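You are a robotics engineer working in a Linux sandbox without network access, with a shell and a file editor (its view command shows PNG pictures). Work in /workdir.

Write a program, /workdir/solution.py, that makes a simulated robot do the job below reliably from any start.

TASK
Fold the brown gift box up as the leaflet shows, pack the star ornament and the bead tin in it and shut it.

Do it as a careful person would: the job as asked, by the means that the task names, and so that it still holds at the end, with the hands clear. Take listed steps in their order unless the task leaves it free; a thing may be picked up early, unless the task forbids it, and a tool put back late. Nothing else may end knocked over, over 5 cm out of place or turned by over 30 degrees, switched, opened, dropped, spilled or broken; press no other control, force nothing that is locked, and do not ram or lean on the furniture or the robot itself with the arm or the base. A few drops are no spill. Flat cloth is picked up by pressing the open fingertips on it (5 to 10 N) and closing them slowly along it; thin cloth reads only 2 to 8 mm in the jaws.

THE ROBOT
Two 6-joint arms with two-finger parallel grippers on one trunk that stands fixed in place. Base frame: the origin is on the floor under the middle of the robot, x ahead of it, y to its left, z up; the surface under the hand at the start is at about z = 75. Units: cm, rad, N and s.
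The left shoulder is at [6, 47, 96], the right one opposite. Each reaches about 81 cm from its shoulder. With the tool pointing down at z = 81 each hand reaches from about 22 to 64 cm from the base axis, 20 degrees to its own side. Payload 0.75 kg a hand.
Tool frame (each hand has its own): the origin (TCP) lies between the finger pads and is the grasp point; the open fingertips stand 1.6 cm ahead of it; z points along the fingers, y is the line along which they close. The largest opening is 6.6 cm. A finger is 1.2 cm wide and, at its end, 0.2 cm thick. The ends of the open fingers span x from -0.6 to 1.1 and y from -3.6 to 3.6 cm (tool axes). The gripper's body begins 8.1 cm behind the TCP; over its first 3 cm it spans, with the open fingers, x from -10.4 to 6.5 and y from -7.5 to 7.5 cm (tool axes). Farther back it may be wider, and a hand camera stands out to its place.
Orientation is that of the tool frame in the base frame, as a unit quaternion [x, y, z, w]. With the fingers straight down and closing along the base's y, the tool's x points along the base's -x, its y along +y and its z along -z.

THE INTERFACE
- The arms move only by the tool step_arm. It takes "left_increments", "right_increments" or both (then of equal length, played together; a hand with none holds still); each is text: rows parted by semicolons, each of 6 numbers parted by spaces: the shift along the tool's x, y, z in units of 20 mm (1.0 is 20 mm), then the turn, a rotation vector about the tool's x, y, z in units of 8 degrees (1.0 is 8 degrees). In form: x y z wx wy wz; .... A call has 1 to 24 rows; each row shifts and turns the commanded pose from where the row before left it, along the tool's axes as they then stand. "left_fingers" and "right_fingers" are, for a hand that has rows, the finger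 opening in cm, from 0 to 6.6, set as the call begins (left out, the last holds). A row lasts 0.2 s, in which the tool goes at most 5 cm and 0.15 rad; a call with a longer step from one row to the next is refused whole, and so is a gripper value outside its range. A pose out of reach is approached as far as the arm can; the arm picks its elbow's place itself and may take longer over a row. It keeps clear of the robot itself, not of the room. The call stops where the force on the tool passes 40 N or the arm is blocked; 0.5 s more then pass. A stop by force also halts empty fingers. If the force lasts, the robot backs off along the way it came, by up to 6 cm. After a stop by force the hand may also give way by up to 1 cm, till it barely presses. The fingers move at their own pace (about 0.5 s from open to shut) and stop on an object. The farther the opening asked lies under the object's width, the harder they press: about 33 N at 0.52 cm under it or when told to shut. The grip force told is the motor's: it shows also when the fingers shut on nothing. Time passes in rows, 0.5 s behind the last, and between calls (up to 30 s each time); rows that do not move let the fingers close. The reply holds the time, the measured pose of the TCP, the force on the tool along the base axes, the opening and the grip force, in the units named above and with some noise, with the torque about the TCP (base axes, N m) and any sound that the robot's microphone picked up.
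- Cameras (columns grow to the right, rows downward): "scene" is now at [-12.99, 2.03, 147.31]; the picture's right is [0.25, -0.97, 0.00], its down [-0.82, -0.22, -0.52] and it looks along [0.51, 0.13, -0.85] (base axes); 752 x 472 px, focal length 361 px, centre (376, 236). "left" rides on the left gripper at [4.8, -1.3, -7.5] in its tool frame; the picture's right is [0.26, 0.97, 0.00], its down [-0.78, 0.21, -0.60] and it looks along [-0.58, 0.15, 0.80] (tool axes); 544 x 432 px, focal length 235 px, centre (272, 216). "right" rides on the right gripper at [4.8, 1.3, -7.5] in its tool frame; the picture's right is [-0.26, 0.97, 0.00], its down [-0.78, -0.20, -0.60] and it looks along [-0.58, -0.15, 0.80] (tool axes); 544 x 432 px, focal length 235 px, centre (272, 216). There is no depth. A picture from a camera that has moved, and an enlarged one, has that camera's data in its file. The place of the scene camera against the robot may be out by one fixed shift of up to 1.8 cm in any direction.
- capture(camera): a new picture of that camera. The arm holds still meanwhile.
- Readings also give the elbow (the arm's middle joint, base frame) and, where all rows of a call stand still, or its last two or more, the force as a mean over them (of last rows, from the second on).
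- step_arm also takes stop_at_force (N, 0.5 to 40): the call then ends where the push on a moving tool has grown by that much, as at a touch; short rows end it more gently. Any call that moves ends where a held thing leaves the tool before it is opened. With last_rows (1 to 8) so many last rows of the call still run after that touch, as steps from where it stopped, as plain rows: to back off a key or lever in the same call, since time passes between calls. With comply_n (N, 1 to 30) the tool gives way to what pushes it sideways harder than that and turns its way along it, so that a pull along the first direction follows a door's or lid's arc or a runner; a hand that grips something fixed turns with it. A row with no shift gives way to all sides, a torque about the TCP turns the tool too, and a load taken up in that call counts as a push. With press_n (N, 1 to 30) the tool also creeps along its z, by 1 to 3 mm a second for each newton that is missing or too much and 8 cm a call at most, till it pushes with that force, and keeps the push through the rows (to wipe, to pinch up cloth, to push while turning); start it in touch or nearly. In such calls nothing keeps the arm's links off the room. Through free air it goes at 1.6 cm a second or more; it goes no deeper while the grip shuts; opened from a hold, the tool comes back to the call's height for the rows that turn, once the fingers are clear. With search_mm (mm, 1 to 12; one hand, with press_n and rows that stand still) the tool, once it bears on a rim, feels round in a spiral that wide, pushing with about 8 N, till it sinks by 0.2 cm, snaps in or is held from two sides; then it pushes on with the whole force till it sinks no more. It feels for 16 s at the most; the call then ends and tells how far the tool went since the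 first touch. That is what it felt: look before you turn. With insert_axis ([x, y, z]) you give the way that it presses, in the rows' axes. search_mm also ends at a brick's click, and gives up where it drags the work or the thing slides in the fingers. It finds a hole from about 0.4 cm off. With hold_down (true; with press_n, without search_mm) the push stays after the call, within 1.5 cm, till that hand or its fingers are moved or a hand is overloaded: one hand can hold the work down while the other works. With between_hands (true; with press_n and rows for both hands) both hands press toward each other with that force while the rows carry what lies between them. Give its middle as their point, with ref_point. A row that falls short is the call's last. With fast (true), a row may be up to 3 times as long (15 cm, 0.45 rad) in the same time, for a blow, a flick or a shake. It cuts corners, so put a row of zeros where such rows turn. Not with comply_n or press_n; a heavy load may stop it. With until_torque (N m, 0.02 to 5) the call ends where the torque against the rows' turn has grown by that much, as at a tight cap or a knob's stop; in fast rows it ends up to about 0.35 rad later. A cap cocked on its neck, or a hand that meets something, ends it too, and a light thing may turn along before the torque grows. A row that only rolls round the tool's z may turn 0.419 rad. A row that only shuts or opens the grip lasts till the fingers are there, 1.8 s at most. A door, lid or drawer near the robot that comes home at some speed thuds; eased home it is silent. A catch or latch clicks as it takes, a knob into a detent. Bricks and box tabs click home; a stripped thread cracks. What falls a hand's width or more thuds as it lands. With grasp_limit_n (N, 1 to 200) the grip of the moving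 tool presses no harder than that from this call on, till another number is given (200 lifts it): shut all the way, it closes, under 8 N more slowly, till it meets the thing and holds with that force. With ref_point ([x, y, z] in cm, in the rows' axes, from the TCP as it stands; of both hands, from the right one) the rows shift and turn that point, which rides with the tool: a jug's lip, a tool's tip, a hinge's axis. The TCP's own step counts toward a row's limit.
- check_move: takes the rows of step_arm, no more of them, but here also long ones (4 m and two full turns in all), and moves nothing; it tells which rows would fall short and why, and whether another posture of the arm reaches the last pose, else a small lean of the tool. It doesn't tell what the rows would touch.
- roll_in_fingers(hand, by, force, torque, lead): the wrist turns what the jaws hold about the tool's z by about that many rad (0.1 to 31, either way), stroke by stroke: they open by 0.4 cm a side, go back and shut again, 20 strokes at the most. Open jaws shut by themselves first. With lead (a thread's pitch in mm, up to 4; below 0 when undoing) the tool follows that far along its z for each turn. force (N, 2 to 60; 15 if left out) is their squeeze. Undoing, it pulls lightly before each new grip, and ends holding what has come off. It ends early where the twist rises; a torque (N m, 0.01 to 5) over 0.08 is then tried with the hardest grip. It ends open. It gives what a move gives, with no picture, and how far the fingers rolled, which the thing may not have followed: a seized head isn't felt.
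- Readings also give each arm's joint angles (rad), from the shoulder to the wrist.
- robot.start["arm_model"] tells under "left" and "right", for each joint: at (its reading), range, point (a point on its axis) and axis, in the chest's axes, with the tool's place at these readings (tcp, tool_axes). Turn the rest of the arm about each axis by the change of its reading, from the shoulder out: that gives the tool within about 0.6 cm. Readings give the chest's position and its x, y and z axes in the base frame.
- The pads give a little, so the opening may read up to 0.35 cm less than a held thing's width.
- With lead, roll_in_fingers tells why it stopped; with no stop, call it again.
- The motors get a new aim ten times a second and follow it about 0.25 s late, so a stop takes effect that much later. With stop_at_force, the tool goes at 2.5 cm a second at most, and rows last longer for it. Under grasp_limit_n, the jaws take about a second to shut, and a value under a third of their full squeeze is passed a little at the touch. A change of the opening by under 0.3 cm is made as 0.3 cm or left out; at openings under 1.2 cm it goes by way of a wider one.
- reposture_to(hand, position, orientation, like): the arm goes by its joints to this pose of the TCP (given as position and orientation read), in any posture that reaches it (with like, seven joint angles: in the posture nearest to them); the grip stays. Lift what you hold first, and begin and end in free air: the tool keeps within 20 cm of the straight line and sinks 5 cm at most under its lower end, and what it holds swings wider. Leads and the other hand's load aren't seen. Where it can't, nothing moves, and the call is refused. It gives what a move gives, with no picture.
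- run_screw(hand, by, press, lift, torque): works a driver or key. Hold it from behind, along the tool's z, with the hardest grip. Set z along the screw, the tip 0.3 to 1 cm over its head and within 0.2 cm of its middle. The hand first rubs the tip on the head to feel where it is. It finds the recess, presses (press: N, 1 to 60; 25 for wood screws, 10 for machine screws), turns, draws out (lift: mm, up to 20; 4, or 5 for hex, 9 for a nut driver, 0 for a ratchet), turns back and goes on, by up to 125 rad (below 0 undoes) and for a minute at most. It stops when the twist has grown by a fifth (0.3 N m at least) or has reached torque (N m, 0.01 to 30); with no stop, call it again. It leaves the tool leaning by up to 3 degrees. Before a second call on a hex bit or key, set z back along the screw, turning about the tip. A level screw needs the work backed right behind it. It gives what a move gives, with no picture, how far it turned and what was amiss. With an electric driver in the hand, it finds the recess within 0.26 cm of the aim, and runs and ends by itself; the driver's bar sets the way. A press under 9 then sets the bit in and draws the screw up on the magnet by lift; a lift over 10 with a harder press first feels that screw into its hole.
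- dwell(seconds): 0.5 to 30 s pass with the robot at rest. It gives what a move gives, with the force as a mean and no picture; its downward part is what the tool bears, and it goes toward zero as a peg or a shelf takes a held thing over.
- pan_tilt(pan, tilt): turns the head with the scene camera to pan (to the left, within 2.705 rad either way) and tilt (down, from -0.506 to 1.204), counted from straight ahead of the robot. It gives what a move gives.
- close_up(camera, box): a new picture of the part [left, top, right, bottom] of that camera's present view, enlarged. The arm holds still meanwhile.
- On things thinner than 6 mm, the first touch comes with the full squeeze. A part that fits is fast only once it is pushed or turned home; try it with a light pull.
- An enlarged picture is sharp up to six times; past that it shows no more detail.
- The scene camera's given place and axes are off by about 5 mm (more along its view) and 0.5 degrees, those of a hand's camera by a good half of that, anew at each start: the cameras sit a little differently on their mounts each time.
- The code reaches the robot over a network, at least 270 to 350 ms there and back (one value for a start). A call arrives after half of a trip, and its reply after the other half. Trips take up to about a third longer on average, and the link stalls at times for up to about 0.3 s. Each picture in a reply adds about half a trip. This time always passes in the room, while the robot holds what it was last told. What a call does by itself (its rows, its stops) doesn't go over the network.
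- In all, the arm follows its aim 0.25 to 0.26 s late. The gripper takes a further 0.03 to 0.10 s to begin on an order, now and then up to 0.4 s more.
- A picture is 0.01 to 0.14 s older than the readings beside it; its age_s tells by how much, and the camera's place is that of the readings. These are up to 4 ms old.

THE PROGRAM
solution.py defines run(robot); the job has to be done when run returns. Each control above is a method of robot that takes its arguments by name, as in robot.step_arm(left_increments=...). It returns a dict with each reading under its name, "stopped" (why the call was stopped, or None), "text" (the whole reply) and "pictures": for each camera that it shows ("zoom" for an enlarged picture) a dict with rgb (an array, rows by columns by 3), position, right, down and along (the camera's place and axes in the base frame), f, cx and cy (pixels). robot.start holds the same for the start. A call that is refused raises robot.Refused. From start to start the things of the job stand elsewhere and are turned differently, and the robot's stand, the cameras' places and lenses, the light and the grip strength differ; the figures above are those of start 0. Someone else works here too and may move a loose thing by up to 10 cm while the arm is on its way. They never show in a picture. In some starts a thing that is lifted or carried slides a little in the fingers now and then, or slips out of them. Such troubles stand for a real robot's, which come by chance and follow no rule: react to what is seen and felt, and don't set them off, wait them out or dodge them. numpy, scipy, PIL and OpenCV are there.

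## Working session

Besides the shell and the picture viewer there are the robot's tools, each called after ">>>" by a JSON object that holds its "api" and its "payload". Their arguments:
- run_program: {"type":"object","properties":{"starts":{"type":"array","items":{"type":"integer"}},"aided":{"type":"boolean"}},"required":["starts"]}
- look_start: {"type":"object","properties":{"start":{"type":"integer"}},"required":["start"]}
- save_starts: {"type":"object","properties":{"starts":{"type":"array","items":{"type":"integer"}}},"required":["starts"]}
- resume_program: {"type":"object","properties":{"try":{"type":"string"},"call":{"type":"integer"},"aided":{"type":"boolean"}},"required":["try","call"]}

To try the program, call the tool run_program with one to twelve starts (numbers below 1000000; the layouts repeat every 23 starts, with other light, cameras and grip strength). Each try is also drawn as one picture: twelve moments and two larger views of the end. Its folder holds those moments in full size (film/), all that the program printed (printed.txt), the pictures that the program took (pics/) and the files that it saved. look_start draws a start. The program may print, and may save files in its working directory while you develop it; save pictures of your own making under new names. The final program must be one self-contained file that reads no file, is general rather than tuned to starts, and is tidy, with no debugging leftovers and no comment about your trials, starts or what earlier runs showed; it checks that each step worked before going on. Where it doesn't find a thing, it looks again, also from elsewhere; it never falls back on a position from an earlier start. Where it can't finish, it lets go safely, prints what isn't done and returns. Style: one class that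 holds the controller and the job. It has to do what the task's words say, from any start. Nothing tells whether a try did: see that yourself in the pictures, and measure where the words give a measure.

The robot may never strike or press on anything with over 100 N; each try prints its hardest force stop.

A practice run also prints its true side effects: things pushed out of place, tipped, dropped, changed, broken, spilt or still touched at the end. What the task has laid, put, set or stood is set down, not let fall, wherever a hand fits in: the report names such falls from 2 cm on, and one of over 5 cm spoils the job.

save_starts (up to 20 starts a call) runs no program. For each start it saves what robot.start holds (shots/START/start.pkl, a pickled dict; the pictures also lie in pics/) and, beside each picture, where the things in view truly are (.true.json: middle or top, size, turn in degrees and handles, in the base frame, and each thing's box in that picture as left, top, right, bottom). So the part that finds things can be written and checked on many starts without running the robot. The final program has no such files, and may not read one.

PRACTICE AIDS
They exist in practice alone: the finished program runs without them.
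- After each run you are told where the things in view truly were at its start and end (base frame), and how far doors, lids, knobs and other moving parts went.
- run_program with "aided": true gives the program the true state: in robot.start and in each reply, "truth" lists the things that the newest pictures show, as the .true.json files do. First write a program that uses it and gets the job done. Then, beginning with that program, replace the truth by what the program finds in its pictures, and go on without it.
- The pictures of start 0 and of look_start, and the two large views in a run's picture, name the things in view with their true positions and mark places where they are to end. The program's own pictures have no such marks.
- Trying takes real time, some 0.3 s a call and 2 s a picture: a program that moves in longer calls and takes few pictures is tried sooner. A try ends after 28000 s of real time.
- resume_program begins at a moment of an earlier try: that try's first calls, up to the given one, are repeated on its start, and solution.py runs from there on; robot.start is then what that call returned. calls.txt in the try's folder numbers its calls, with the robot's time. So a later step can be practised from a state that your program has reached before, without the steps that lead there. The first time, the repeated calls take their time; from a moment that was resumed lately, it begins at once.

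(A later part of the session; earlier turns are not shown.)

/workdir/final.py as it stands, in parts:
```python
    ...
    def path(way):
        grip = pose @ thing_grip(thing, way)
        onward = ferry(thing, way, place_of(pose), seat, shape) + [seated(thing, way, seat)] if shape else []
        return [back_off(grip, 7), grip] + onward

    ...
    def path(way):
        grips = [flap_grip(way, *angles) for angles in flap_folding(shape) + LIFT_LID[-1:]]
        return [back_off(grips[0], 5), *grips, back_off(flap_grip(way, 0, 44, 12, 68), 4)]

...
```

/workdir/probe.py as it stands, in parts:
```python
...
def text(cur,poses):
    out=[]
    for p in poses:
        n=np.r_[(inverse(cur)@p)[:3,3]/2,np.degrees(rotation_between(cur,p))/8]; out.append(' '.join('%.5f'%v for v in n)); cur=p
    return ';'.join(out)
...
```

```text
truly, at the start (base frame, cm): brown gift box middle [42.9, -14.9, 75.1], turned -150.0 degrees; star ornament middle [43.5, 9.1, 76.4], turned -80.0 degrees; brown gift box inside top [43.0, -15.0, 75.3], turned -150.0 degrees; bead tin middle [52.7, 9.3, 76.4], turned -90.0 degrees; brown gift box right side middle [34.0, -19.9, 75.1], turned to -0.0 degrees (shut 90.0, open 0.0); brown gift box right back ear middle [39.3, -29.2, 75.1], turned to 0.0 degrees (shut 90.0, open 0.0); brown gift box back wall middle [48.2, -24.2, 75.1], turned to -0.0 degrees (shut 90.0, open 0.0); brown gift box right front ear middle [28.7, -10.5, 75.1], turned to -0.0 degrees (shut 90.0, open 0.0); brown gift box right lid wing middle [45.4, -37.9, 75.1], turned to 0.0 degrees (shut 90.0, open 0.0); brown gift box front wall middle [37.6, -5.5, 75.1], turned to -0.0 degrees (shut 90.0, open 0.0); brown gift box wall top middle [36.2, -3.0, 75.1], turned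 to -0.0 degrees (shut 90.0, open 0.0); brown gift box lid middle [53.2, -33.1, 75.1], turned to 0.0 degrees (shut 90.0, open 0.0); brown gift box left side middle [51.8, -9.8, 75.1], turned to -0.0 degrees (shut 90.0, open 0.0); brown gift box left back ear middle [57.0, -19.1, 75.1], turned to 0.0 degrees (shut 90.0, open 0.0); brown gift box inner wall middle [34.8, -0.5, 75.1], turned to 0.0 degrees (shut 90.0, open 0.0); brown gift box left front ear middle [46.5, -0.5, 75.1], turned to -0.0 degrees (shut 90.0, open 0.0)
truly, at the end (base frame, cm): brown gift box middle [38.1, -5.1, 75.1], turned 165.0 degrees; brown gift box inside top [38.0, -5.2, 75.3], turned 165.0 degrees; paint dabber middle [39.0, -54.5, 78.9], turned 90.0 degrees; folded yellow t-shirt middle [40.0, 26.5, 78.1], turned -89.0 degrees; folded red t-shirt middle [41.0, 27.0, 76.0], turned -91.0 degrees; orange beaker middle [49.0, -56.0, 77.3], turned 90.0 degrees; brown gift box back wall middle [35.9, -13.1, 77.7], turned to 87.7 degrees (shut 90.0, open 0.0); brown gift box right back ear middle [31.4, -11.4, 77.7], turned to 89.5 degrees (shut 90.0, open 0.0)
truly, parts that move: brown gift box right side turns from 90 (shut) to 0 (open) degrees: -0 at the start, -0 to 139 on the way, 90.2 at the end; brown gift box right back ear turns from 90 (shut) to 0 (open) degrees: 0 at the start, -6.4 to 147.1 on the way, 89.5 at the end; brown gift box back wall turns from 90 (shut) to 0 (open) degrees: -0 at the start, -1.4 to 90.5 on the way, 87.7 at the end; brown gift box right front ear turns from 90 (shut) to 0 (open) degrees: -0 at the start, -6.3 to 146.3 on the way, 89.6 at the end; brown gift box right lid wing turns from 90 (shut) to 0 (open) degrees: 0 at the start, 0 to 151.7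 on the way, 89.7 at the end; brown gift box front wall turns from 90 (shut) to 0 (open) degrees: -0 at the start, -0.9 to 90.6 on the way, 89.4 at the end; brown gift box wall top turns from 90 (shut) to 0 (open) degrees: -0 at the start, -0.1 to 93.9 on the way, 91.4 at the end; brown gift box lid turns from 90 (shut) to 0 (open) degrees: 0 at the start, -0.8 to 94.7 on the way, 94.7 at the end
The box is folded, packed and shut.

start 291: the program ran to its end; ended at 1605 s after 734 calls; force stops 0; side effects: none; picture: runs/111_start291/film.png
truly, at the start (base frame, cm): brown gift box middle [48.1, -17.0, 75.1], turned -168.0 degrees; star ornament middle [46.3, 9.2, 76.4], turned -79.0 degrees; brown gift box inside top [48.2, -17.2, 75.3], turned -168.0 degrees; bead tin middle [55.6, 9.4, 76.4], turned -89.0 degrees; brown gift box right side middle [38.1, -19.2, 75.1], turned to -0.0 degrees (shut 90.0, open 0.0); brown gift box right front ear middle [35.9, -8.7, 75.1], turned to -0.0 degrees (shut 90.0, open 0.0); folded yellow t-shirt middle [45.0, 26.5, 78.1], turned -89.0 degrees; brown gift box inner wall middle [44.6, -0.9, 75.1], turned to 0.0 degrees (shut 90.0, open 0.0); ornament board middle [51.1, 9.3, 75.3], turned -89.0 degrees; folded red t-shirt middle [46.0, 27.0, 76.0], turned -91.0 degrees; brown gift box right back ear middle [40.4, -29.6, 75.1], turned to 0.0 degrees (shut 90.0, open 0.0); brown gift box front wall middle [45.9, -6.5, 75.1], turned to -0.0 degrees (shut 90.0, open 0.0); brown gift box wall top middle [45.3, -3.7, 75.1], turned to -0.0 degrees (shut 90.0, open 0.0); brown gift box back wall middle [50.4, -27.5, 75.1], turned to -0.0 degrees (shut 90.0, open 0.0); brown gift box left front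 ear middle [55.8, -4.3, 75.1], turned to -0.0 degrees (shut 90.0, open 0.0); brown gift box right lid wing middle [43.7, -39.7, 75.1], turned to 0.0 degrees (shut 90.0, open 0.0)
truly, at the end (base frame, cm): brown gift box middle [41.7, -5.9, 75.1], turned 172.0 degrees; brown gift box inside top [41.7, -6.1, 75.3], turned 172.0 degrees; paint dabber middle [44.0, -54.5, 78.9], turned 90.0 degrees; folded yellow t-shirt middle [45.0, 26.5, 78.1], turned -89.0 degrees; folded red t-shirt middle [46.0, 27.0, 76.0], turned -91.0 degrees; brown gift box back wall middle [40.5, -14.1, 77.7], turned to 87.5 degrees (shut 90.0, open 0.0); orange beaker middle [54.0, -56.0, 77.3], turned 90.0 degrees
truly, parts that move: brown gift box right side turns from 90 (shut) to 0 (open) degrees: -0 at the start, -0 to 137.5 on the way, 90.7 at the end; brown gift box right front ear turns from 90 (shut) to 0 (open) degrees: -0 at the start, -4 to 142.9 on the way, 89.6 at the end; brown gift box inner wall turns from 90 (shut) to 0 (open) degrees: 0 at the start, -1 to 128.2 on the way, 87.5 at the end; brown gift box right back ear turns from 90 (shut) to 0 (open) degrees: 0 at the start, -4.1 to 147.3 on the way, 89.5 at the end; brown gift box front wall turns from 90 (shut) to 0 (open) degrees: -0 at the start, -1.1 to 90.6 on the way, 89.4 at the end; brown gift box wall top turns from 90 (shut) to 0 (open) degrees: -0 at the start, -0.1 to 93.9 on the way, 91.7 at the end; brown gift box back wall turns from 90 (shut) to 0 (open) degrees: -0 at the start, -1.8 to 90.5 on the way, 87.5 at the end; brown gift box left front ear turns from 90 (shut) to 0 (open) degrees: -0 at the start, -0.8 to 146.5 on the way, 89.6 at the end
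Trying to fold the front up and roll it in: there is no room for the left hand.
Trying to pack the star ornament: stopped in row 2 (left hand): the held thing left the tool; the commanded pose is now the measured one.
The box is folded, packed and shut.

start 292: the program ran to its end; ended at 1882 s after 869 calls; force stops 0; side effects: none; picture: runs/111_start292/film.png
truly, at the start (base frame, cm): brown gift box middle [50.5, -13.9, 75.1], turned -178.0 degrees; star ornament middle [44.9, 14.8, 76.4], turned -86.0 degrees; brown gift box inside top [50.5, -14.1, 75.3], turned -178.0 degrees; bead tin middle [54.1, 13.9, 76.4], turned -96.0 degrees; brown gift box right side middle [40.3, -14.3, 75.1], turned to -0.0 degrees (shut 90.0, open 0.0); brown gift box right front ear middle [39.9, -3.6, 75.1], turned to -0.0 degrees (shut 90.0, open 0.0); brown gift box right back ear middle [40.8, -25.0, 75.1], turned to 0.0 degrees (shut 90.0, open 0.0); brown gift box front wall middle [50.1, -3.2, 75.1], turned to -0.0 degrees (shut 90.0, open 0.0); brown gift box wall top middle [50.0, -0.3, 75.1], turned to -0.0 degrees (shut 90.0, open 0.0); brown gift box back wall middle [51.0, -24.6, 75.1], turned to -0.0 degrees (shut 90.0, open 0.0); brown gift box inner wall middle [49.9, 2.6, 75.1], turned to 0.0 degrees (shut 90.0, open 0.0); brown gift box right lid wing middle [42.2, -35.5, 75.1], turned to 0.0 degrees (shut 90.0, open 0.0); brown gift box left side middle [60.7, -13.5, 75.1], turned to -0.0 degrees (shut 90.0, open 0.0); ornament board middle [49.7, 14.4, 75.3], turned -96.0 degrees; brown gift box lid middle [51.4, -34.8, 75.1], turned to 0.0 degrees (shut 90.0, open 0.0); brown gift box left front ear middle [60.3, -2.8, 75.1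], turned to -0.0 degrees (shut 90.0, open 0.0)
truly, at the end (base frame, cm): brown gift box middle [41.9, -2.7, 75.1], turned -165.0 degrees; brown gift box inside top [41.9, -2.9, 75.3], turned -165.0 degrees; paint dabber middle [44.0, -49.5, 78.9], turned 90.0 degrees; folded yellow t-shirt middle [45.0, 31.5, 78.1], turned -89.0 degrees; folded red t-shirt middle [46.0, 31.9, 76.0], turned -91.0 degrees; orange beaker middle [54.0, -51.0, 77.3], turned 90.0 degrees; brown gift box right back ear middle [39.3, -11.5, 77.7], turned to 89.5 degrees (shut 90.0, open 0.0)
truly, parts that move: brown gift box right side turns from 90 (shut) to 0 (open) degrees: -0 at the start, -0 to 138.6 on the way, 89.6 at the end; brown gift box right front ear turns from 90 (shut) to 0 (open) degrees: -0 at the start, -5.6 to 147.7 on the way, 89.6 at the end; brown gift box right back ear turns from 90 (shut) to 0 (open) degrees: 0 at the start, -5.8 to 147.7 on the way, 89.5 at the end; brown gift box front wall turns from 90 (shut) to 0 (open) degrees: -0 at the start, -1.8 to 90.6 on the way, 89.4 at the end; brown gift box wall top turns from 90 (shut) to 0 (open) degrees: -0 at the start, -0 to 91.4 on the way, 90 at the end; brown gift box back wall turns from 90 (shut) to 0 (open) degrees: -0 at the start, -1.5 to 90.5 on the way, 88.4 at the end; brown gift box inner wall turns from 90 (shut) to 0 (open) degrees: 0 at the start, -1.3 to 133.8 on the way, 89.2 at the end; brown gift box right lid wing turns from 90 (shut) to 0 (open) degrees: 0 at the start, 0 to 153.6 on the way, 90.1 at the end
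The box is folded, packed and shut.

start 293: the program ran to its end; ended at 1544 s after 686 calls; force stops 0; side effects: none; picture: runs/111_start293/film.png
truly, at the start (base frame, cm): brown gift box middle [42.8, -9.6, 75.1], turned -151.0 degrees; star ornament middle [44.9, 20.0, 76.4], turned -81.0 degrees; brown gift box inside top [42.9, -9.7, 75.3], turned -151.0 degrees; bead tin middle [54.2, 19.9, 76.4], turned -91.0 degrees; brown gift box right side middle [33.9, -14.5, 75.1], turned to -0.0 degrees (shut 90.0, open 0.0); brown gift box right front ear middle [28.7, -5.0, 75.1], turned to -0.0 degrees (shut 90.0, open 0.0); brown gift box right back ear middle [39.0, -23.8, 75.1], turned to 0.0 degrees (shut 90.0, open 0.0); brown gift box front wall middle [37.7, -0.2, 75.1], turned to -0.0 degrees (shut 90.0, open 0.0); brown gift box wall top middle [36.3, 2.4, 75.1], turned to -0.0 degrees (shut 90.0, open 0.0); brown gift box back wall middle [48.0, -19.0, 75.1], turned to -0.0 degrees (shut 90.0, open 0.0); brown gift box inner wall middle [35.0, 4.9, 75.1], turned to 0.0 degrees (shut 90.0, open 0.0); brown gift box left side middle [51.8, -4.7, 75.1], turned to -0.0 degrees (shut 90.0, open 0.0); brown gift box left front ear middle [46.6, 4.7, 75.1], turned to -0.0 degrees (shut 90.0, open 0.0); brown gift box right lid wing middle [44.9, -32.6, 75.1], turned to 0.0 degrees (shut 90.0, open 0.0); brown gift box left back ear middle [56.9, -14.1, 75.1], turned to 0.0 degrees (shut 90.0, open 0.0); brown gift box lid middle [52.8, -28.0, 75.1], turned to 0.0 degrees (shut 90.0, open 0.0)
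truly, at the end (base frame, cm): brown gift box middle [37.7, -2.0, 75.1], turned -179.0 degrees; brown gift box inside top [37.7, -2.2, 75.3], turned -179.0 degrees; paint dabber middle [39.0, -44.5, 78.9], turned 90.0 degrees; folded yellow t-shirt middle [40.0, 36.5, 78.1], turned -89.0 degrees; folded red t-shirt middle [41.0, 36.9, 76.0], turned -91.0 degrees; orange beaker middle [49.0, -46.0, 77.3], turned 90.0 degrees; brown gift box back wall middle [37.8, -10.3, 77.7], turned to 87.5 degrees (shut 90.0, open 0.0); ornament board middle [49.7, 20.0, 75.3], turned -91.0 degrees; brown gift box wall top middle [37.6, 5.9, 80.2], turned to 92.5 degrees (shut 90.0, open 0.0)
truly, parts that move: brown gift box right side turns from 90 (shut) to 0 (open) degrees: -0 at the start, -0 to 137.3 on the way, 90.6 at the end; brown gift box right front ear turns from 90 (shut) to 0 (open) degrees: -0 at the start, -3.7 to 147.8 on the way, 89.6 at the end; brown gift box right back ear turns from 90 (shut) to 0 (open) degrees: 0 at the start, -3.8 to 148.3 on the way, 89.5 at the end; brown gift box front wall turns from 90 (shut) to 0 (open) degrees: -0 at the start, -1.6 to 90.6 on the way, 89.5 at the end; brown gift box wall top turns from 90 (shut) to 0 (open) degrees: -0 at the start, -0.1 to 93.7 on the way, 92.5 at the end; brown gift box back wall turns from 90 (shut) to 0 (open) degrees: -0 at the start, -2.1 to 90.5 on the way, 87.5 at the end; brown gift box inner wall turns from 90 (shut) to 0 (open) degrees: 0 at the start, 0 to 140.3 on the way, 86.7 at the end; brown gift box left side turns from 90 (shut) to 0 (open) degrees: -0 at the start, -0 to 136.9 on the way, 89.6 at the end
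Trying to fold the left side up: the finger has missed the edge.
The box is folded, packed and shut.

start 294: the program ran to its end; ended at 1629 s after 718 calls; force stops 1, the hardest at 40 N; side effects: none; picture: runs/111_start294/film.png
truly, at the start (base frame, cm): brown gift box middle [44.8, -3.0, 75.1], turned 159.0 degrees; star ornament middle [44.9, 24.0, 76.4], turned -77.0 degrees; brown gift box inside top [44.8, -3.2, 75.3], turned 159.0 degrees; bead tin middle [54.2, 24.5, 76.4], turned -87.0 degrees; brown gift box right back ear middle [31.5, -9.3, 75.1], turned to 0.0 degrees (shut 90.0, open 0.0); brown gift box right side middle [35.3, 0.6, 75.1], turned to -0.0 degrees (shut 90.0, open 0.0); brown gift box back wall middle [41.0, -13.0, 75.1], turned to -0.0 degrees (shut 90.0, open 0.0); brown gift box right lid wing middle [28.6, -19.6, 75.1], turned to 0.0 degrees (shut 90.0, open 0.0); brown gift box right front ear middle [39.2, 10.7, 75.1], turned to -0.0 degrees (shut 90.0, open 0.0); brown gift box lid middle [37.3, -22.6, 75.1], turned to 0.0 degrees (shut 90.0, open 0.0); brown gift box front wall middle [48.7, 7.0, 75.1], turned to -0.0 degrees (shut 90.0, open 0.0); brown gift box left back ear middle [50.5, -16.7, 75.1], turned to 0.0 degrees (shut 90.0, open 0.0); brown gift box left side middle [54.4, -6.7, 75.1], turned to -0.0 degrees (shut 90.0, open 0.0); brown gift box wall top middle [49.7, 9.7, 75.1], turned to -0.0 degrees (shut 90.0, open 0.0); brown gift box left lid wing middle [45.7, -26.2, 75.1], turned to 0.0 degrees (shut 90.0, open 0.0); brown gift box inner wall middle [50.7, 12.3, 75.1], turned to 0.0 degrees (shut 90.0, open 0.0)
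truly, at the end (base frame, cm): brown gift box middle [35.0, 4.0, 75.1], turned -171.0 degrees; brown gift box inside top [35.0, 3.8, 75.3], turned -171.0 degrees; folded yellow t-shirt middle [40.0, 41.5, 78.1], turned -89.0 degrees; paint dabber middle [39.0, -39.5, 78.9], turned 90.0 degrees; folded red t-shirt middle [41.0, 41.9, 76.0], turned -91.0 degrees; orange beaker middle [49.0, -41.0, 77.3], turned 90.0 degrees; brown gift box wall top middle [33.8, 11.8, 80.2], turned to 93.4 degrees (shut 90.0, open 0.0); brown gift box front wall middle [33.7, 12.1, 77.7], turned to 89.5 degrees (shut 90.0, open 0.0); brown gift box inner wall middle [33.9, 11.4, 77.7], turned to 85.8 degrees (shut 90.0, open 0.0); brown gift box lid flap middle [33.9, 10.9, 78.1], turned to 87.0 degrees (shut 90.0, open 0.0); ornament board middle [49.2, 23.9, 75.3], turned -88.0 degrees
truly, parts that move: brown gift box right back ear turns from 90 (shut) to 0 (open) degrees: 0 at the start, -5.2 to 147.1 on the way, 89.5 at the end; brown gift box right side turns from 90 (shut) to 0 (open) degrees: -0 at the start, -0 to 138.3 on the way, 90.4 at the end; brown gift box back wall turns from 90 (shut) to 0 (open) degrees: -0 at the start, -1.6 to 90.5 on the way, 87.5 at the end; brown gift box right lid wing turns from 90 (shut) to 0 (open) degrees: 0 at the start, 0 to 153.6 on the way, 91.3 at the end; brown gift box right front ear turns from 90 (shut) to 0 (open) degrees: -0 at the start, -5.1 to 147.6 on the way, 89.6 at the end; brown gift box lid turns from 90 (shut) to 0 (open) degrees: 0 at the start, -0.7 to 92.8 on the way, 92.7 at the end; brown gift box front wall turns from 90 (shut) to 0 (open) degrees: -0 at the start, -1.9 to 90.7 on the way, 89.5 at the end;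 brown gift box left back ear turns from 90 (shut) to 0 (open) degrees: 0 at the start, -0.6 to 147.3 on the way, 89.5 at the end
Trying to fold the front up and roll it in: stopped in row 2 (left hand): the force on the tool passed its limit at 40 N (the readings are from after the stop); the commanded pose is now the measured one.
The box is folded, packed and shut.

start 295: the program ran to its end; ended at 1663 s after 754 calls; force stops 0; side effects: none; picture: runs/111_start295/film.png
truly, at the start (base frame, cm): brown gift box middle [45.6, 3.5, 75.1], turned -168.0 degrees; star ornament middle [39.9, 29.6, 76.4], turned -85.0 degrees; brown gift box inside top [45.6, 3.3, 75.3], turned -168.0 degrees; bead tin middle [49.1, 28.8, 76.4], turned -95.0 degrees; brown gift box right side middle [35.6, 1.3, 75.1], turned to -0.0 degrees (shut 90.0, open 0.0); brown gift box right back ear middle [37.9, -9.1, 75.1], turned to 0.0 degrees (shut 90.0, open 0.0); brown gift box back wall middle [47.9, -7.0, 75.1], turned to -0.0 degrees (shut 90.0, open 0.0); brown gift box right front ear middle [33.3, 11.8, 75.1], turned to -0.0 degrees (shut 90.0, open 0.0); folded yellow t-shirt middle [40.0, 46.5, 78.1], turned -89.0 degrees; brown gift box right lid wing middle [41.2, -19.2, 75.1], turned to 0.0 degrees (shut 90.0, open 0.0); brown gift box front wall middle [43.3, 14.0, 75.1], turned to -0.0 degrees (shut 90.0, open 0.0); ornament board middle [44.6, 29.2, 75.3], turned -95.0 degrees; folded red t-shirt middle [41.0, 46.9, 76.0], turned -91.0 degrees; brown gift box lid middle [50.1, -17.0, 75.1], turned to 0.0 degrees (shut 90.0, open 0.0); brown gift box wall top middle [42.7, 16.8, 75.1], turned to -0.0 degrees (shut 90.0, open 0.0);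 brown gift box left side middle [55.6, 5.7, 75.1], turned to -0.0 degrees (shut 90.0, open 0.0)
truly, at the end (base frame, cm): brown gift box middle [41.1, 8.0, 75.1], turned -173.0 degrees; brown gift box inside top [41.1, 7.9, 75.3], turned -173.0 degrees; folded yellow t-shirt middle [40.0, 46.5, 78.1], turned -89.0 degrees; paint dabber middle [39.0, -34.5, 78.9], turned 90.0 degrees; folded red t-shirt middle [41.0, 46.9, 76.0], turned -91.0 degrees; ornament board middle [44.6, 29.2, 75.3], turned -95.0 degrees; orange beaker middle [49.0, -36.0, 77.3], turned 90.0 degrees; brown gift box wall top middle [40.1, 15.8, 80.2], turned to 93.5 degrees (shut 90.0, open 0.0); brown gift box front wall middle [40.1, 16.2, 77.7], turned to 89.5 degrees (shut 90.0, open 0.0); brown gift box inner wall middle [40.2, 15.4, 77.7], turned to 85.7 degrees (shut 90.0, open 0.0); brown gift box lid flap middle [40.2, 15.0, 78.1], turned to 87.0 degrees (shut 90.0, open 0.0); brown gift box right side middle [33.5, 7.1, 77.7], turned to 90.1 degrees (shut 90.0, open 0.0); brown gift box right lid wing middle [34.0, 6.7, 78.2], turned to 89.2 degrees (shut 90.0, open 0.0); brown gift box lid middle [41.2, 7.3, 80.2], turned to 92.7 degrees (shut 90.0, open 0.0)
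truly, parts that move: brown gift box right side turns from 90 (shut) to 0 (open) degrees: -0 at the start, -0 to 136.5 on the way, 90.1 at the end; brown gift box right back ear turns from 90 (shut) to 0 (open) degrees: 0 at the start, -2.7 to 148.4 on the way, 89.5 at the end; brown gift box back wall turns from 90 (shut) to 0 (open) degrees: -0 at the start, -1.6 to 90.5 on the way, 87.5 at the end; brown gift box right front ear turns from 90 (shut) to 0 (open) degrees: -0 at the start, -2.6 to 147.6 on the way, 89.6 at the end; brown gift box right lid wing turns from 90 (shut) to 0 (open) degrees: 0 at the start, 0 to 152.1 on the way, 89.2 at the end; brown gift box front wall turns from 90 (shut) to 0 (open) degrees: -0 at the start, -3.6 to 90.6 on the way, 89.5 at the end; brown gift box lid turns from 90 (shut) to 0 (open) degrees: 0 at the start, -0.8 to 92.7 on the way, 92.7 at the end; brown gift box wall top turns from 90 (shut) to 0 (open) degrees: -0 at the start, -0.1 to 95 on the way, 93.5 at the end
Trying to fold the front up and roll it in: a move fell short.
The box is folded, packed and shut.

start 296: the program ran to its end; ended at 1625 s after 736 calls; force stops 0; side effects: none; picture: runs/111_start296/film.png
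truly, at the start (base frame, cm): brown gift box middle [45.8, -7.6, 75.1], turned -180.0 degrees; star ornament middle [43.2, 19.6, 76.4], turned -85.0 degrees; brown gift box inside top [45.8, -7.8, 75.3], turned -180.0 degrees; bead tin middle [52.4, 18.8, 76.4], turned -95.0 degrees; brown gift box right front ear middle [35.5, 3.1, 75.1], turned to -0.0 degrees (shut 90.0, open 0.0); brown gift box inner wall middle [45.7, 8.9, 75.1], turned to 0.0 degrees (shut 90.0, open 0.0); ornament board middle [48.0, 19.2, 75.3], turned -95.0 degrees; brown gift box wall top middle [45.7, 6.0, 75.1], turned to -0.0 degrees (shut 90.0, open 0.0); brown gift box front wall middle [45.7, 3.1, 75.1], turned to -0.0 degrees (shut 90.0, open 0.0); folded yellow t-shirt middle [40.0, 36.5, 78.1], turned -89.0 degrees; brown gift box right side middle [35.6, -7.7, 75.1], turned to -0.0 degrees (shut 90.0, open 0.0); folded red t-shirt middle [41.0, 36.9, 76.0], turned -91.0 degrees; brown gift box right back ear middle [35.6, -18.3, 75.1], turned to 0.0 degrees (shut 90.0, open 0.0); brown gift box left front ear middle [55.9, 3.2, 75.1], turned to -0.0 degrees (shut 90.0, open 0.0); brown gift box back wall middle [45.8, -18.3, 75.1], turned to -0.0 degrees (shut 90.0, open 0.0); brown gift box right lid wing middle [36.7, -28.9, 75.1], turned to 0.0 degrees (shut 90.0, open 0.0)
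truly, at the end (base frame, cm): brown gift box middle [36.1, -0.7, 75.1], turned -172.0 degrees; brown gift box inside top [36.1, -0.8, 75.3], turned -172.0 degrees; paint dabber middle [39.0, -44.5, 78.9], turned 90.0 degrees; folded yellow t-shirt middle [40.0, 36.5, 78.1], turned -89.0 degrees; folded red t-shirt middle [41.0, 36.9, 76.0], turned -91.0 degrees; orange beaker middle [49.0, -46.0, 77.3], turned 90.0 degrees; ornament board middle [48.0, 19.1, 75.3], turned -95.0 degrees; brown gift box wall top middle [35.0, 7.1, 80.2], turned to 92.8 degrees (shut 90.0, open 0.0); brown gift box back wall middle [37.2, -8.9, 77.7], turned to 87.5 degrees (shut 90.0, open 0.0); brown gift box front wall middle [34.9, 7.4, 77.7], turned to 89.5 degrees (shut 90.0, open 0.0)
truly, parts that move: brown gift box right front ear turns from 90 (shut) to 0 (open) degrees: -0 at the start, -3.6 to 147.2 on the way, 89.6 at the end; brown gift box inner wall turns from 90 (shut) to 0 (open) degrees: 0 at the start, 0 to 133.3 on the way, 86.4 at the end; brown gift box wall top turns from 90 (shut) to 0 (open) degrees: -0 at the start, -0.1 to 94 on the way, 92.8 at the end; brown gift box front wall turns from 90 (shut) to 0 (open) degrees: -0 at the start, -2.1 to 90.7 on the way, 89.5 at the end; brown gift box right side turns from 90 (shut) to 0 (open) degrees: -0 at the start, -0 to 137.3 on the way, 90.6 at the end; brown gift box right back ear turns from 90 (shut) to 0 (open) degrees: 0 at the start, -3.8 to 147.7 on the way, 89.5 at the end; brown gift box left front ear turns from 90 (shut) to 0 (open) degrees: -0 at the start, -0 to 146 on the way, 89.6 at the end; brown gift box back wall turns from 90 (shut) to 0 (open) degrees: -0 at the start, -2 to 90.5 on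 the way, 87.5 at the end
The box is folded, packed and shut.

start 297: the program ran to its end; ended at 2183 s after 1040 calls; force stops 3, the hardest at 56 N; side effects: none; picture: runs/111_start297/film.png
truly, at the start (base frame, cm): brown gift box middle [44.9, -3.4, 75.1], turned -162.0 degrees; star ornament middle [42.8, 23.0, 76.4], turned -79.0 degrees; brown gift box inside top [45.0, -3.6, 75.3], turned -162.0 degrees; bead tin middle [52.1, 23.2, 76.4], turned -89.0 degrees; brown gift box inner wall middle [39.8, 12.2, 75.1], turned to 0.0 degrees (shut 90.0, open 0.0); ornament board middle [47.6, 23.1, 75.3], turned -89.0 degrees; brown gift box right side middle [35.2, -6.6, 75.1], turned to -0.0 degrees (shut 90.0, open 0.0); brown gift box right front ear middle [31.9, 3.7, 75.1], turned to -0.0 degrees (shut 90.0, open 0.0); brown gift box wall top middle [40.7, 9.5, 75.1], turned to -0.0 degrees (shut 90.0, open 0.0); folded yellow t-shirt middle [40.0, 41.5, 78.1], turned -89.0 degrees; brown gift box front wall middle [41.6, 6.8, 75.1], turned to -0.0 degrees (shut 90.0, open 0.0); brown gift box right back ear middle [38.5, -16.7, 75.1], turned to 0.0 degrees (shut 90.0, open 0.0); folded red t-shirt middle [41.0, 42.0, 76.0], turned -91.0 degrees; brown gift box left front ear middle [51.3, 10.0, 75.1], turned to -0.0 degrees (shut 90.0, open 0.0); brown gift box back wall middle [48.2, -13.6, 75.1], turned to -0.0 degrees (shut 90.0, open 0.0); brown gift box right lid wing middle [42.7, -26.5, 75.1], turned to 0.0 degrees (shut 90.0, open 0.0)
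truly, at the end (base frame, cm): brown gift box middle [46.7, 3.7, 75.1], turned 174.0 degrees; brown gift box inside top [46.7, 3.6, 75.3], turned 174.0 degrees; paint dabber middle [39.0, -39.5, 78.9], turned 90.0 degrees; folded yellow t-shirt middle [40.0, 41.5, 78.1], turned -89.0 degrees; folded red t-shirt middle [41.0, 42.0, 76.0], turned -91.0 degrees; orange beaker middle [49.0, -41.0, 77.3], turned 90.0 degrees; ornament board middle [47.6, 23.1, 75.3], turned -89.0 degrees; brown gift box wall top middle [47.5, 11.5, 80.3], turned to 89.0 degrees (shut 90.0, open 0.0)
truly, parts that move: brown gift box inner wall turns from 90 (shut) to 0 (open) degrees: 0 at the start, 0 to 136.8 on the way, 90.2 at the end; brown gift box right side turns from 90 (shut) to 0 (open) degrees: -0 at the start, -0 to 134.2 on the way, 89.6 at the end; brown gift box right front ear turns from 90 (shut) to 0 (open) degrees: -0 at the start, -1.3 to 146.6 on the way, 89.6 at the end; brown gift box wall top turns from 90 (shut) to 0 (open) degrees: -0 at the start, -0.1 to 95 on the way, 89 at the end; brown gift box front wall turns from 90 (shut) to 0 (open) degrees: -0 at the start, -1.8 to 90.7 on the way, 89.4 at the end; brown gift box right back ear turns from 90 (shut) to 0 (open) degrees: 0 at the start, -0.5 to 148 on the way, 89.4 at the end; brown gift box left front ear turns from 90 (shut) to 0 (open) degrees: -0 at the start, -0.5 to 148.1 on the way, 89.7 at the end; brown gift box back wall turns from 90 (shut) to 0 (open) degrees: -0 at the start, -1.5 to 90.5 on the way, 87.6 at the end
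Trying to pack the star ornament: stopped in row 1 (left hand): the force on the tool passed its limit at 56 N (the readings are from after the stop); the commanded pose is now the measured one.
Trying to pack the star ornament: stopped in row 1 (right hand): the force on the tool passed its limit at 41 N (the readings are from after the stop); the commanded pose is now the measured one.
Trying to pack the star ornament: it has moved.
Trying to pack the star ornament: it has moved.
Trying to shut the lid: the flap has caught on the front wall.
Trying to shut the lid: stopped in row 3 (left hand): the force on the tool passed its limit at 43 N (the readings are from after the stop); the commanded pose is now the measured one.
Trying to shut the lid: the left arm cannot reach that far.
Trying to shut the lid: the flap has caught on the front wall.
The box is folded, packed and shut.

start 335: the program ran to its end; ended at 1670 s after 751 calls; force stops 0; side effects: none; picture: runs/111_start335/film.png
truly, at the start (base frame, cm): brown gift box middle [48.4, -24.7, 75.1], turned -134.0 degrees; star ornament middle [42.5, 7.2, 76.4], turned 115.0 degrees; brown gift box inside top [48.5, -24.8, 75.3], turned -134.0 degrees; bead tin middle [33.5, 4.7, 76.4], turned 105.0 degrees; ornament board middle [37.9, 5.9, 75.3], turned 105.0 degrees; brown gift box inner wall middle [36.5, -13.3, 75.1], turned to 0.0 degrees (shut 90.0, open 0.0); brown gift box left front ear middle [47.6, -9.9, 75.1], turned to -0.0 degrees (shut 90.0, open 0.0); brown gift box wall top middle [38.5, -15.3, 75.1], turned to -0.0 degrees (shut 90.0, open 0.0); brown gift box right front ear middle [33.5, -24.6, 75.1], turned to -0.0 degrees (shut 90.0, open 0.0); brown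 gift box front wall middle [40.6, -17.3, 75.1], turned to -0.0 degrees (shut 90.0, open 0.0); folded yellow t-shirt middle [40.0, 26.5, 78.1], turned -89.0 degrees; brown gift box right side middle [41.3, -32.1, 75.1], turned to -0.0 degrees (shut 90.0, open 0.0); folded red t-shirt middle [41.0, 27.0, 76.0], turned -91.0 degrees; brown gift box right back ear middle [49.0, -39.4, 75.1], turned to 0.0 degrees (shut 90.0, open 0.0); brown gift box left side middle [55.4, -17.3, 75.1], turned to -0.0 degrees (shut 90.0, open 0.0); brown gift box back wall middle [56.1, -32.1, 75.1], turned to -0.0 degrees (shut 90.0, open 0.0)
truly, at the end (base frame, cm): brown gift box middle [35.6, -9.9, 75.1], turned -173.0 degrees; brown gift box inside top [35.6, -10.1, 75.3], turned -173.0 degrees; paint dabber middle [39.0, -54.5, 78.9], turned 90.0 degrees; folded yellow t-shirt middle [40.0, 26.5, 78.1], turned -89.0 degrees; folded red t-shirt middle [41.0, 27.0, 76.0], turned -91.0 degrees; brown gift box right back ear middle [31.8, -18.3, 77.7], turned to 89.5 degrees (shut 90.0, open 0.0); brown gift box back wall middle [36.6, -18.1, 77.7], turned to 87.6 degrees (shut 90.0, open 0.0); orange beaker middle [49.0, -56.0, 77.3], turned 90.0 degrees; brown gift box right lid wing middle [28.4, -11.3, 78.1], turned to 88.5 degrees (shut 90.0, open 0.0); brown gift box lid middle [35.6, -10.6, 80.1], turned to 93.5 degrees (shut 90.0, open 0.0); brown gift box right side middle [28.0, -10.9, 77.7], turned to 90.6 degrees (shut 90.0, open 0.0)
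truly, parts that move: brown gift box inner wall turns from 90 (shut) to 0 (open) degrees: 0 at the start, 0 to 134.5 on the way, 88.3 at the end; brown gift box left front ear turns from 90 (shut) to 0 (open) degrees: -0 at the start, -2.8 to 144.7 on the way, 89.6 at the end; brown gift box wall top turns from 90 (shut) to 0 (open) degrees: -0 at the start, -0.2 to 92.3 on the way, 90.9 at the end; brown gift box right front ear turns from 90 (shut) to 0 (open) degrees: -0 at the start, -5.4 to 145.5 on the way, 89.6 at the end; brown gift box front wall turns from 90 (shut) to 0 (open) degrees: -0 at the start, -1.1 to 90.8 on the way, 89.4 at the end; brown gift box right side turns from 90 (shut) to 0 (open) degrees: -0 at the start, -0 to 138.5 on the way, 90.6 at the end; brown gift box right back ear turns from 90 (shut) to 0 (open) degrees: 0 at the start, -5.5 to 148.5 on the way, 89.5 at the end; brown gift box left side turns from 90 (shut) to 0 (open) degrees: -0 at the start, -0 to 136.7 on the way, 89.6 at the end
Trying to fold the right side up: the right jaws hold 0.6 cm.
The box is folded, packed and shut.
```

```bash
cd /workdir; cmp solution.py old/final_110.py && echo same; wc solution.py; ls runs | grep '^111'; cat /tmp/m.py; ls runs/111_start297 runs/111_start297/pics | head -150
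```

```text
same
  2145  13247 114258 solution.py
111_start286
111_start287
111_start290
111_start291
111_start292
111_start293
111_start294
111_start295
111_start296
111_start297
111_start312
111_start335
import sys
from PIL import Image, ImageDraw
out=sys.argv[1]; n=int(sys.argv[2]); W=int(sys.argv[3]); fs=sys.argv[4:]
H=int(W*.8)
M=Image.new('RGB',(W*n,H*((len(fs)+n-1)//n)))
for k,f in enumerate(fs):
    im=Image.open(f).convert('RGB')
    if 'left' in f.split('/')[-1] or 'right' in f.split('/')[-1]: im=im.rotate(180)
    im.thumbnail((W,H)); ImageDraw.Draw(im).text((3,3),f.split('/')[-1],fill=(255,255,0))
    M.paste(im,((k%n)*W,(k//n)*H))
M.save(out)
runs/111_start297:
calls.txt
film
film.png
pics
printed.txt
solution.py

runs/111_start297/pics:
000_left.json
000_left.png
000_right.json
000_right.png
000_scene.json
000_scene.png
007_scene.json
007_scene.png
008_zoom.json
008_zoom.png
009_scene.json
009_scene.png
012_left.json
012_left.png
016_right.json
016_right.png
019_scene.json
019_scene.png
022_left.json
022_left.png
023_zoom.json
023_zoom.png
040_left.json
040_left.png
041_left.json
041_left.png
044_zoom.json
044_zoom.png
047_left.json
047_left.png
048_zoom.json
048_zoom.png
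063_left.json
063_left.png
064_left.json
064_left.png
067_zoom.json
067_zoom.png
069_right.json
069_right.png
070_zoom.json
070_zoom.png
086_right.json
086_right.png
087_right.json
087_right.png
090_zoom.json
090_zoom.png
092_right.json
092_right.png
093_zoom.json
093_zoom.png
1008_right.json
1008_right.png
1022_left.json
1022_left.png
1023_right.json
1023_right.png
1026_zoom.json
1026_zoom.png
1027_scene.json
1027_scene.png
1029_left.json
1029_left.png
1030_zoom.json
1030_zoom.png
1036_left.json
1036_left.png
1038_zoom.json
1038_zoom.png
1040_left.json
1040_left.png
1041_zoom.json
1041_zoom.png
1053_right.json
1053_right.png
1069_left.json
1069_left.png
1071_left.json
1071_left.png
1072_zoom.json
1072_zoom.png
107_right.json
107_right.png
108_right.json
108_right.png
1090_left.json
1090_left.png
1091_right.json
1091_right.png
1095_zoom.json
1095_zoom.png
1096_zoom.json
1096_zoom.png
111_zoom.json
111_zoom.png
112_scene.json
112_scene.png
114_right.json
114_right.png
115_zoom.json
115_zoom.png
132_right.json
132_right.png
134_zoom.json
134_zoom.png
136_right.json
136_right.png
137_zoom.json
137_zoom.png
152_right.json
152_right.png
153_right.json
153_right.png
155_zoom.json
155_zoom.png
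156_scene.json
156_scene.png
158_right.json
158_right.png
159_zoom.json
159_zoom.png
173_right.json
173_right.png
174_right.json
174_right.png
177_zoom.json
177_zoom.png
178_scene.json
178_scene.png
180_right.json
180_right.png
181_zoom.json
181_zoom.png
190_right.json
190_right.png
192_zoom.json
192_zoom.png
194_left.json
194_left.png
195_zoom.json
```

```bash
cd /workdir; cat runs/111_start297/printed.txt; echo ------; cat runs/111_start291/printed.txt; echo -----; cat runs/111_start292/printed.txt; echo ----; cat runs/111_start294/printed.txt
```

```text
Trying to pack the star ornament: stopped in row 1 (left hand): the force on the tool passed its limit at 56 N (the readings are from after the stop); the commanded pose is now the measured one.
Trying to pack the star ornament: stopped in row 1 (right hand): the force on the tool passed its limit at 41 N (the readings are from after the stop); the commanded pose is now the measured one.
Trying to pack the star ornament: it has moved.
Trying to pack the star ornament: it has moved.
Trying to shut the lid: the flap has caught on the front wall.
Trying to shut the lid: stopped in row 3 (left hand): the force on the tool passed its limit at 43 N (the readings are from after the stop); the commanded pose is now the measured one.
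Trying to shut the lid: the left arm cannot reach that far.
Trying to shut the lid: the flap has caught on the front wall.
The box is folded, packed and shut.
------
Trying to fold the front up and roll it in: there is no room for the left hand.
Trying to pack the star ornament: stopped in row 2 (left hand): the held thing left the tool; the commanded pose is now the measured one.
The box is folded, packed and shut.
-----
The box is folded, packed and shut.
----
Trying to fold the front up and roll it in: stopped in row 2 (left hand): the force on the tool passed its limit at 40 N (the readings are from after the stop); the commanded pose is now the measured one.
The box is folded, packed and shut.
```

```bash
cd /workdir; cat > /tmp/ver.py <<'EOF'
import sys,glob,os,numpy as np
from PIL import Image, ImageDraw
run=sys.argv[1]; out=sys.argv[2]
ds=sorted(glob.glob(f'/workdir/runs/{run}_start*'))
if len(sys.argv)>3: ds=[d for d in ds if d.split('start')[-1] in sys.argv[3:]]
W=330;H=270
n=3
M=Image.new('RGB',(W*2*n,H*((len(ds)+n-1)//n)))
for k,d in enumerate(ds):
    zs=sorted(glob.glob(d+'/pics/*_zoom.png'),key=lambda f:int(os.path.basename(f).split('_')[0]))
    last=zs[-1]
    pick=None
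    for f in zs[::-1]:
        a=np.array(Image.open(f).convert('RGB')).astype(int)
        red=((a[...,0]>110)&(a[...,0]>2.2*a[...,1])&(a[...,0]>2.0*a[...,2])).mean()
        if red>0.002: pick=f;break
    for j,f in enumerate([pick,last]):
        if f is None: continue
        im=Image.open(f).convert('RGB'); im.thumbnail((W,H))
        ImageDraw.Draw(im).text((3,3),d.split('start')[-1]+' '+os.path.basename(f),fill=(255,255,0))
        M.paste(im,(((k%n)*2+j)*W,(k//n)*H))
M.save(out)
EOF
python /tmp/ver.py 111 /tmp/v111.png
```

```text
(no output)
```

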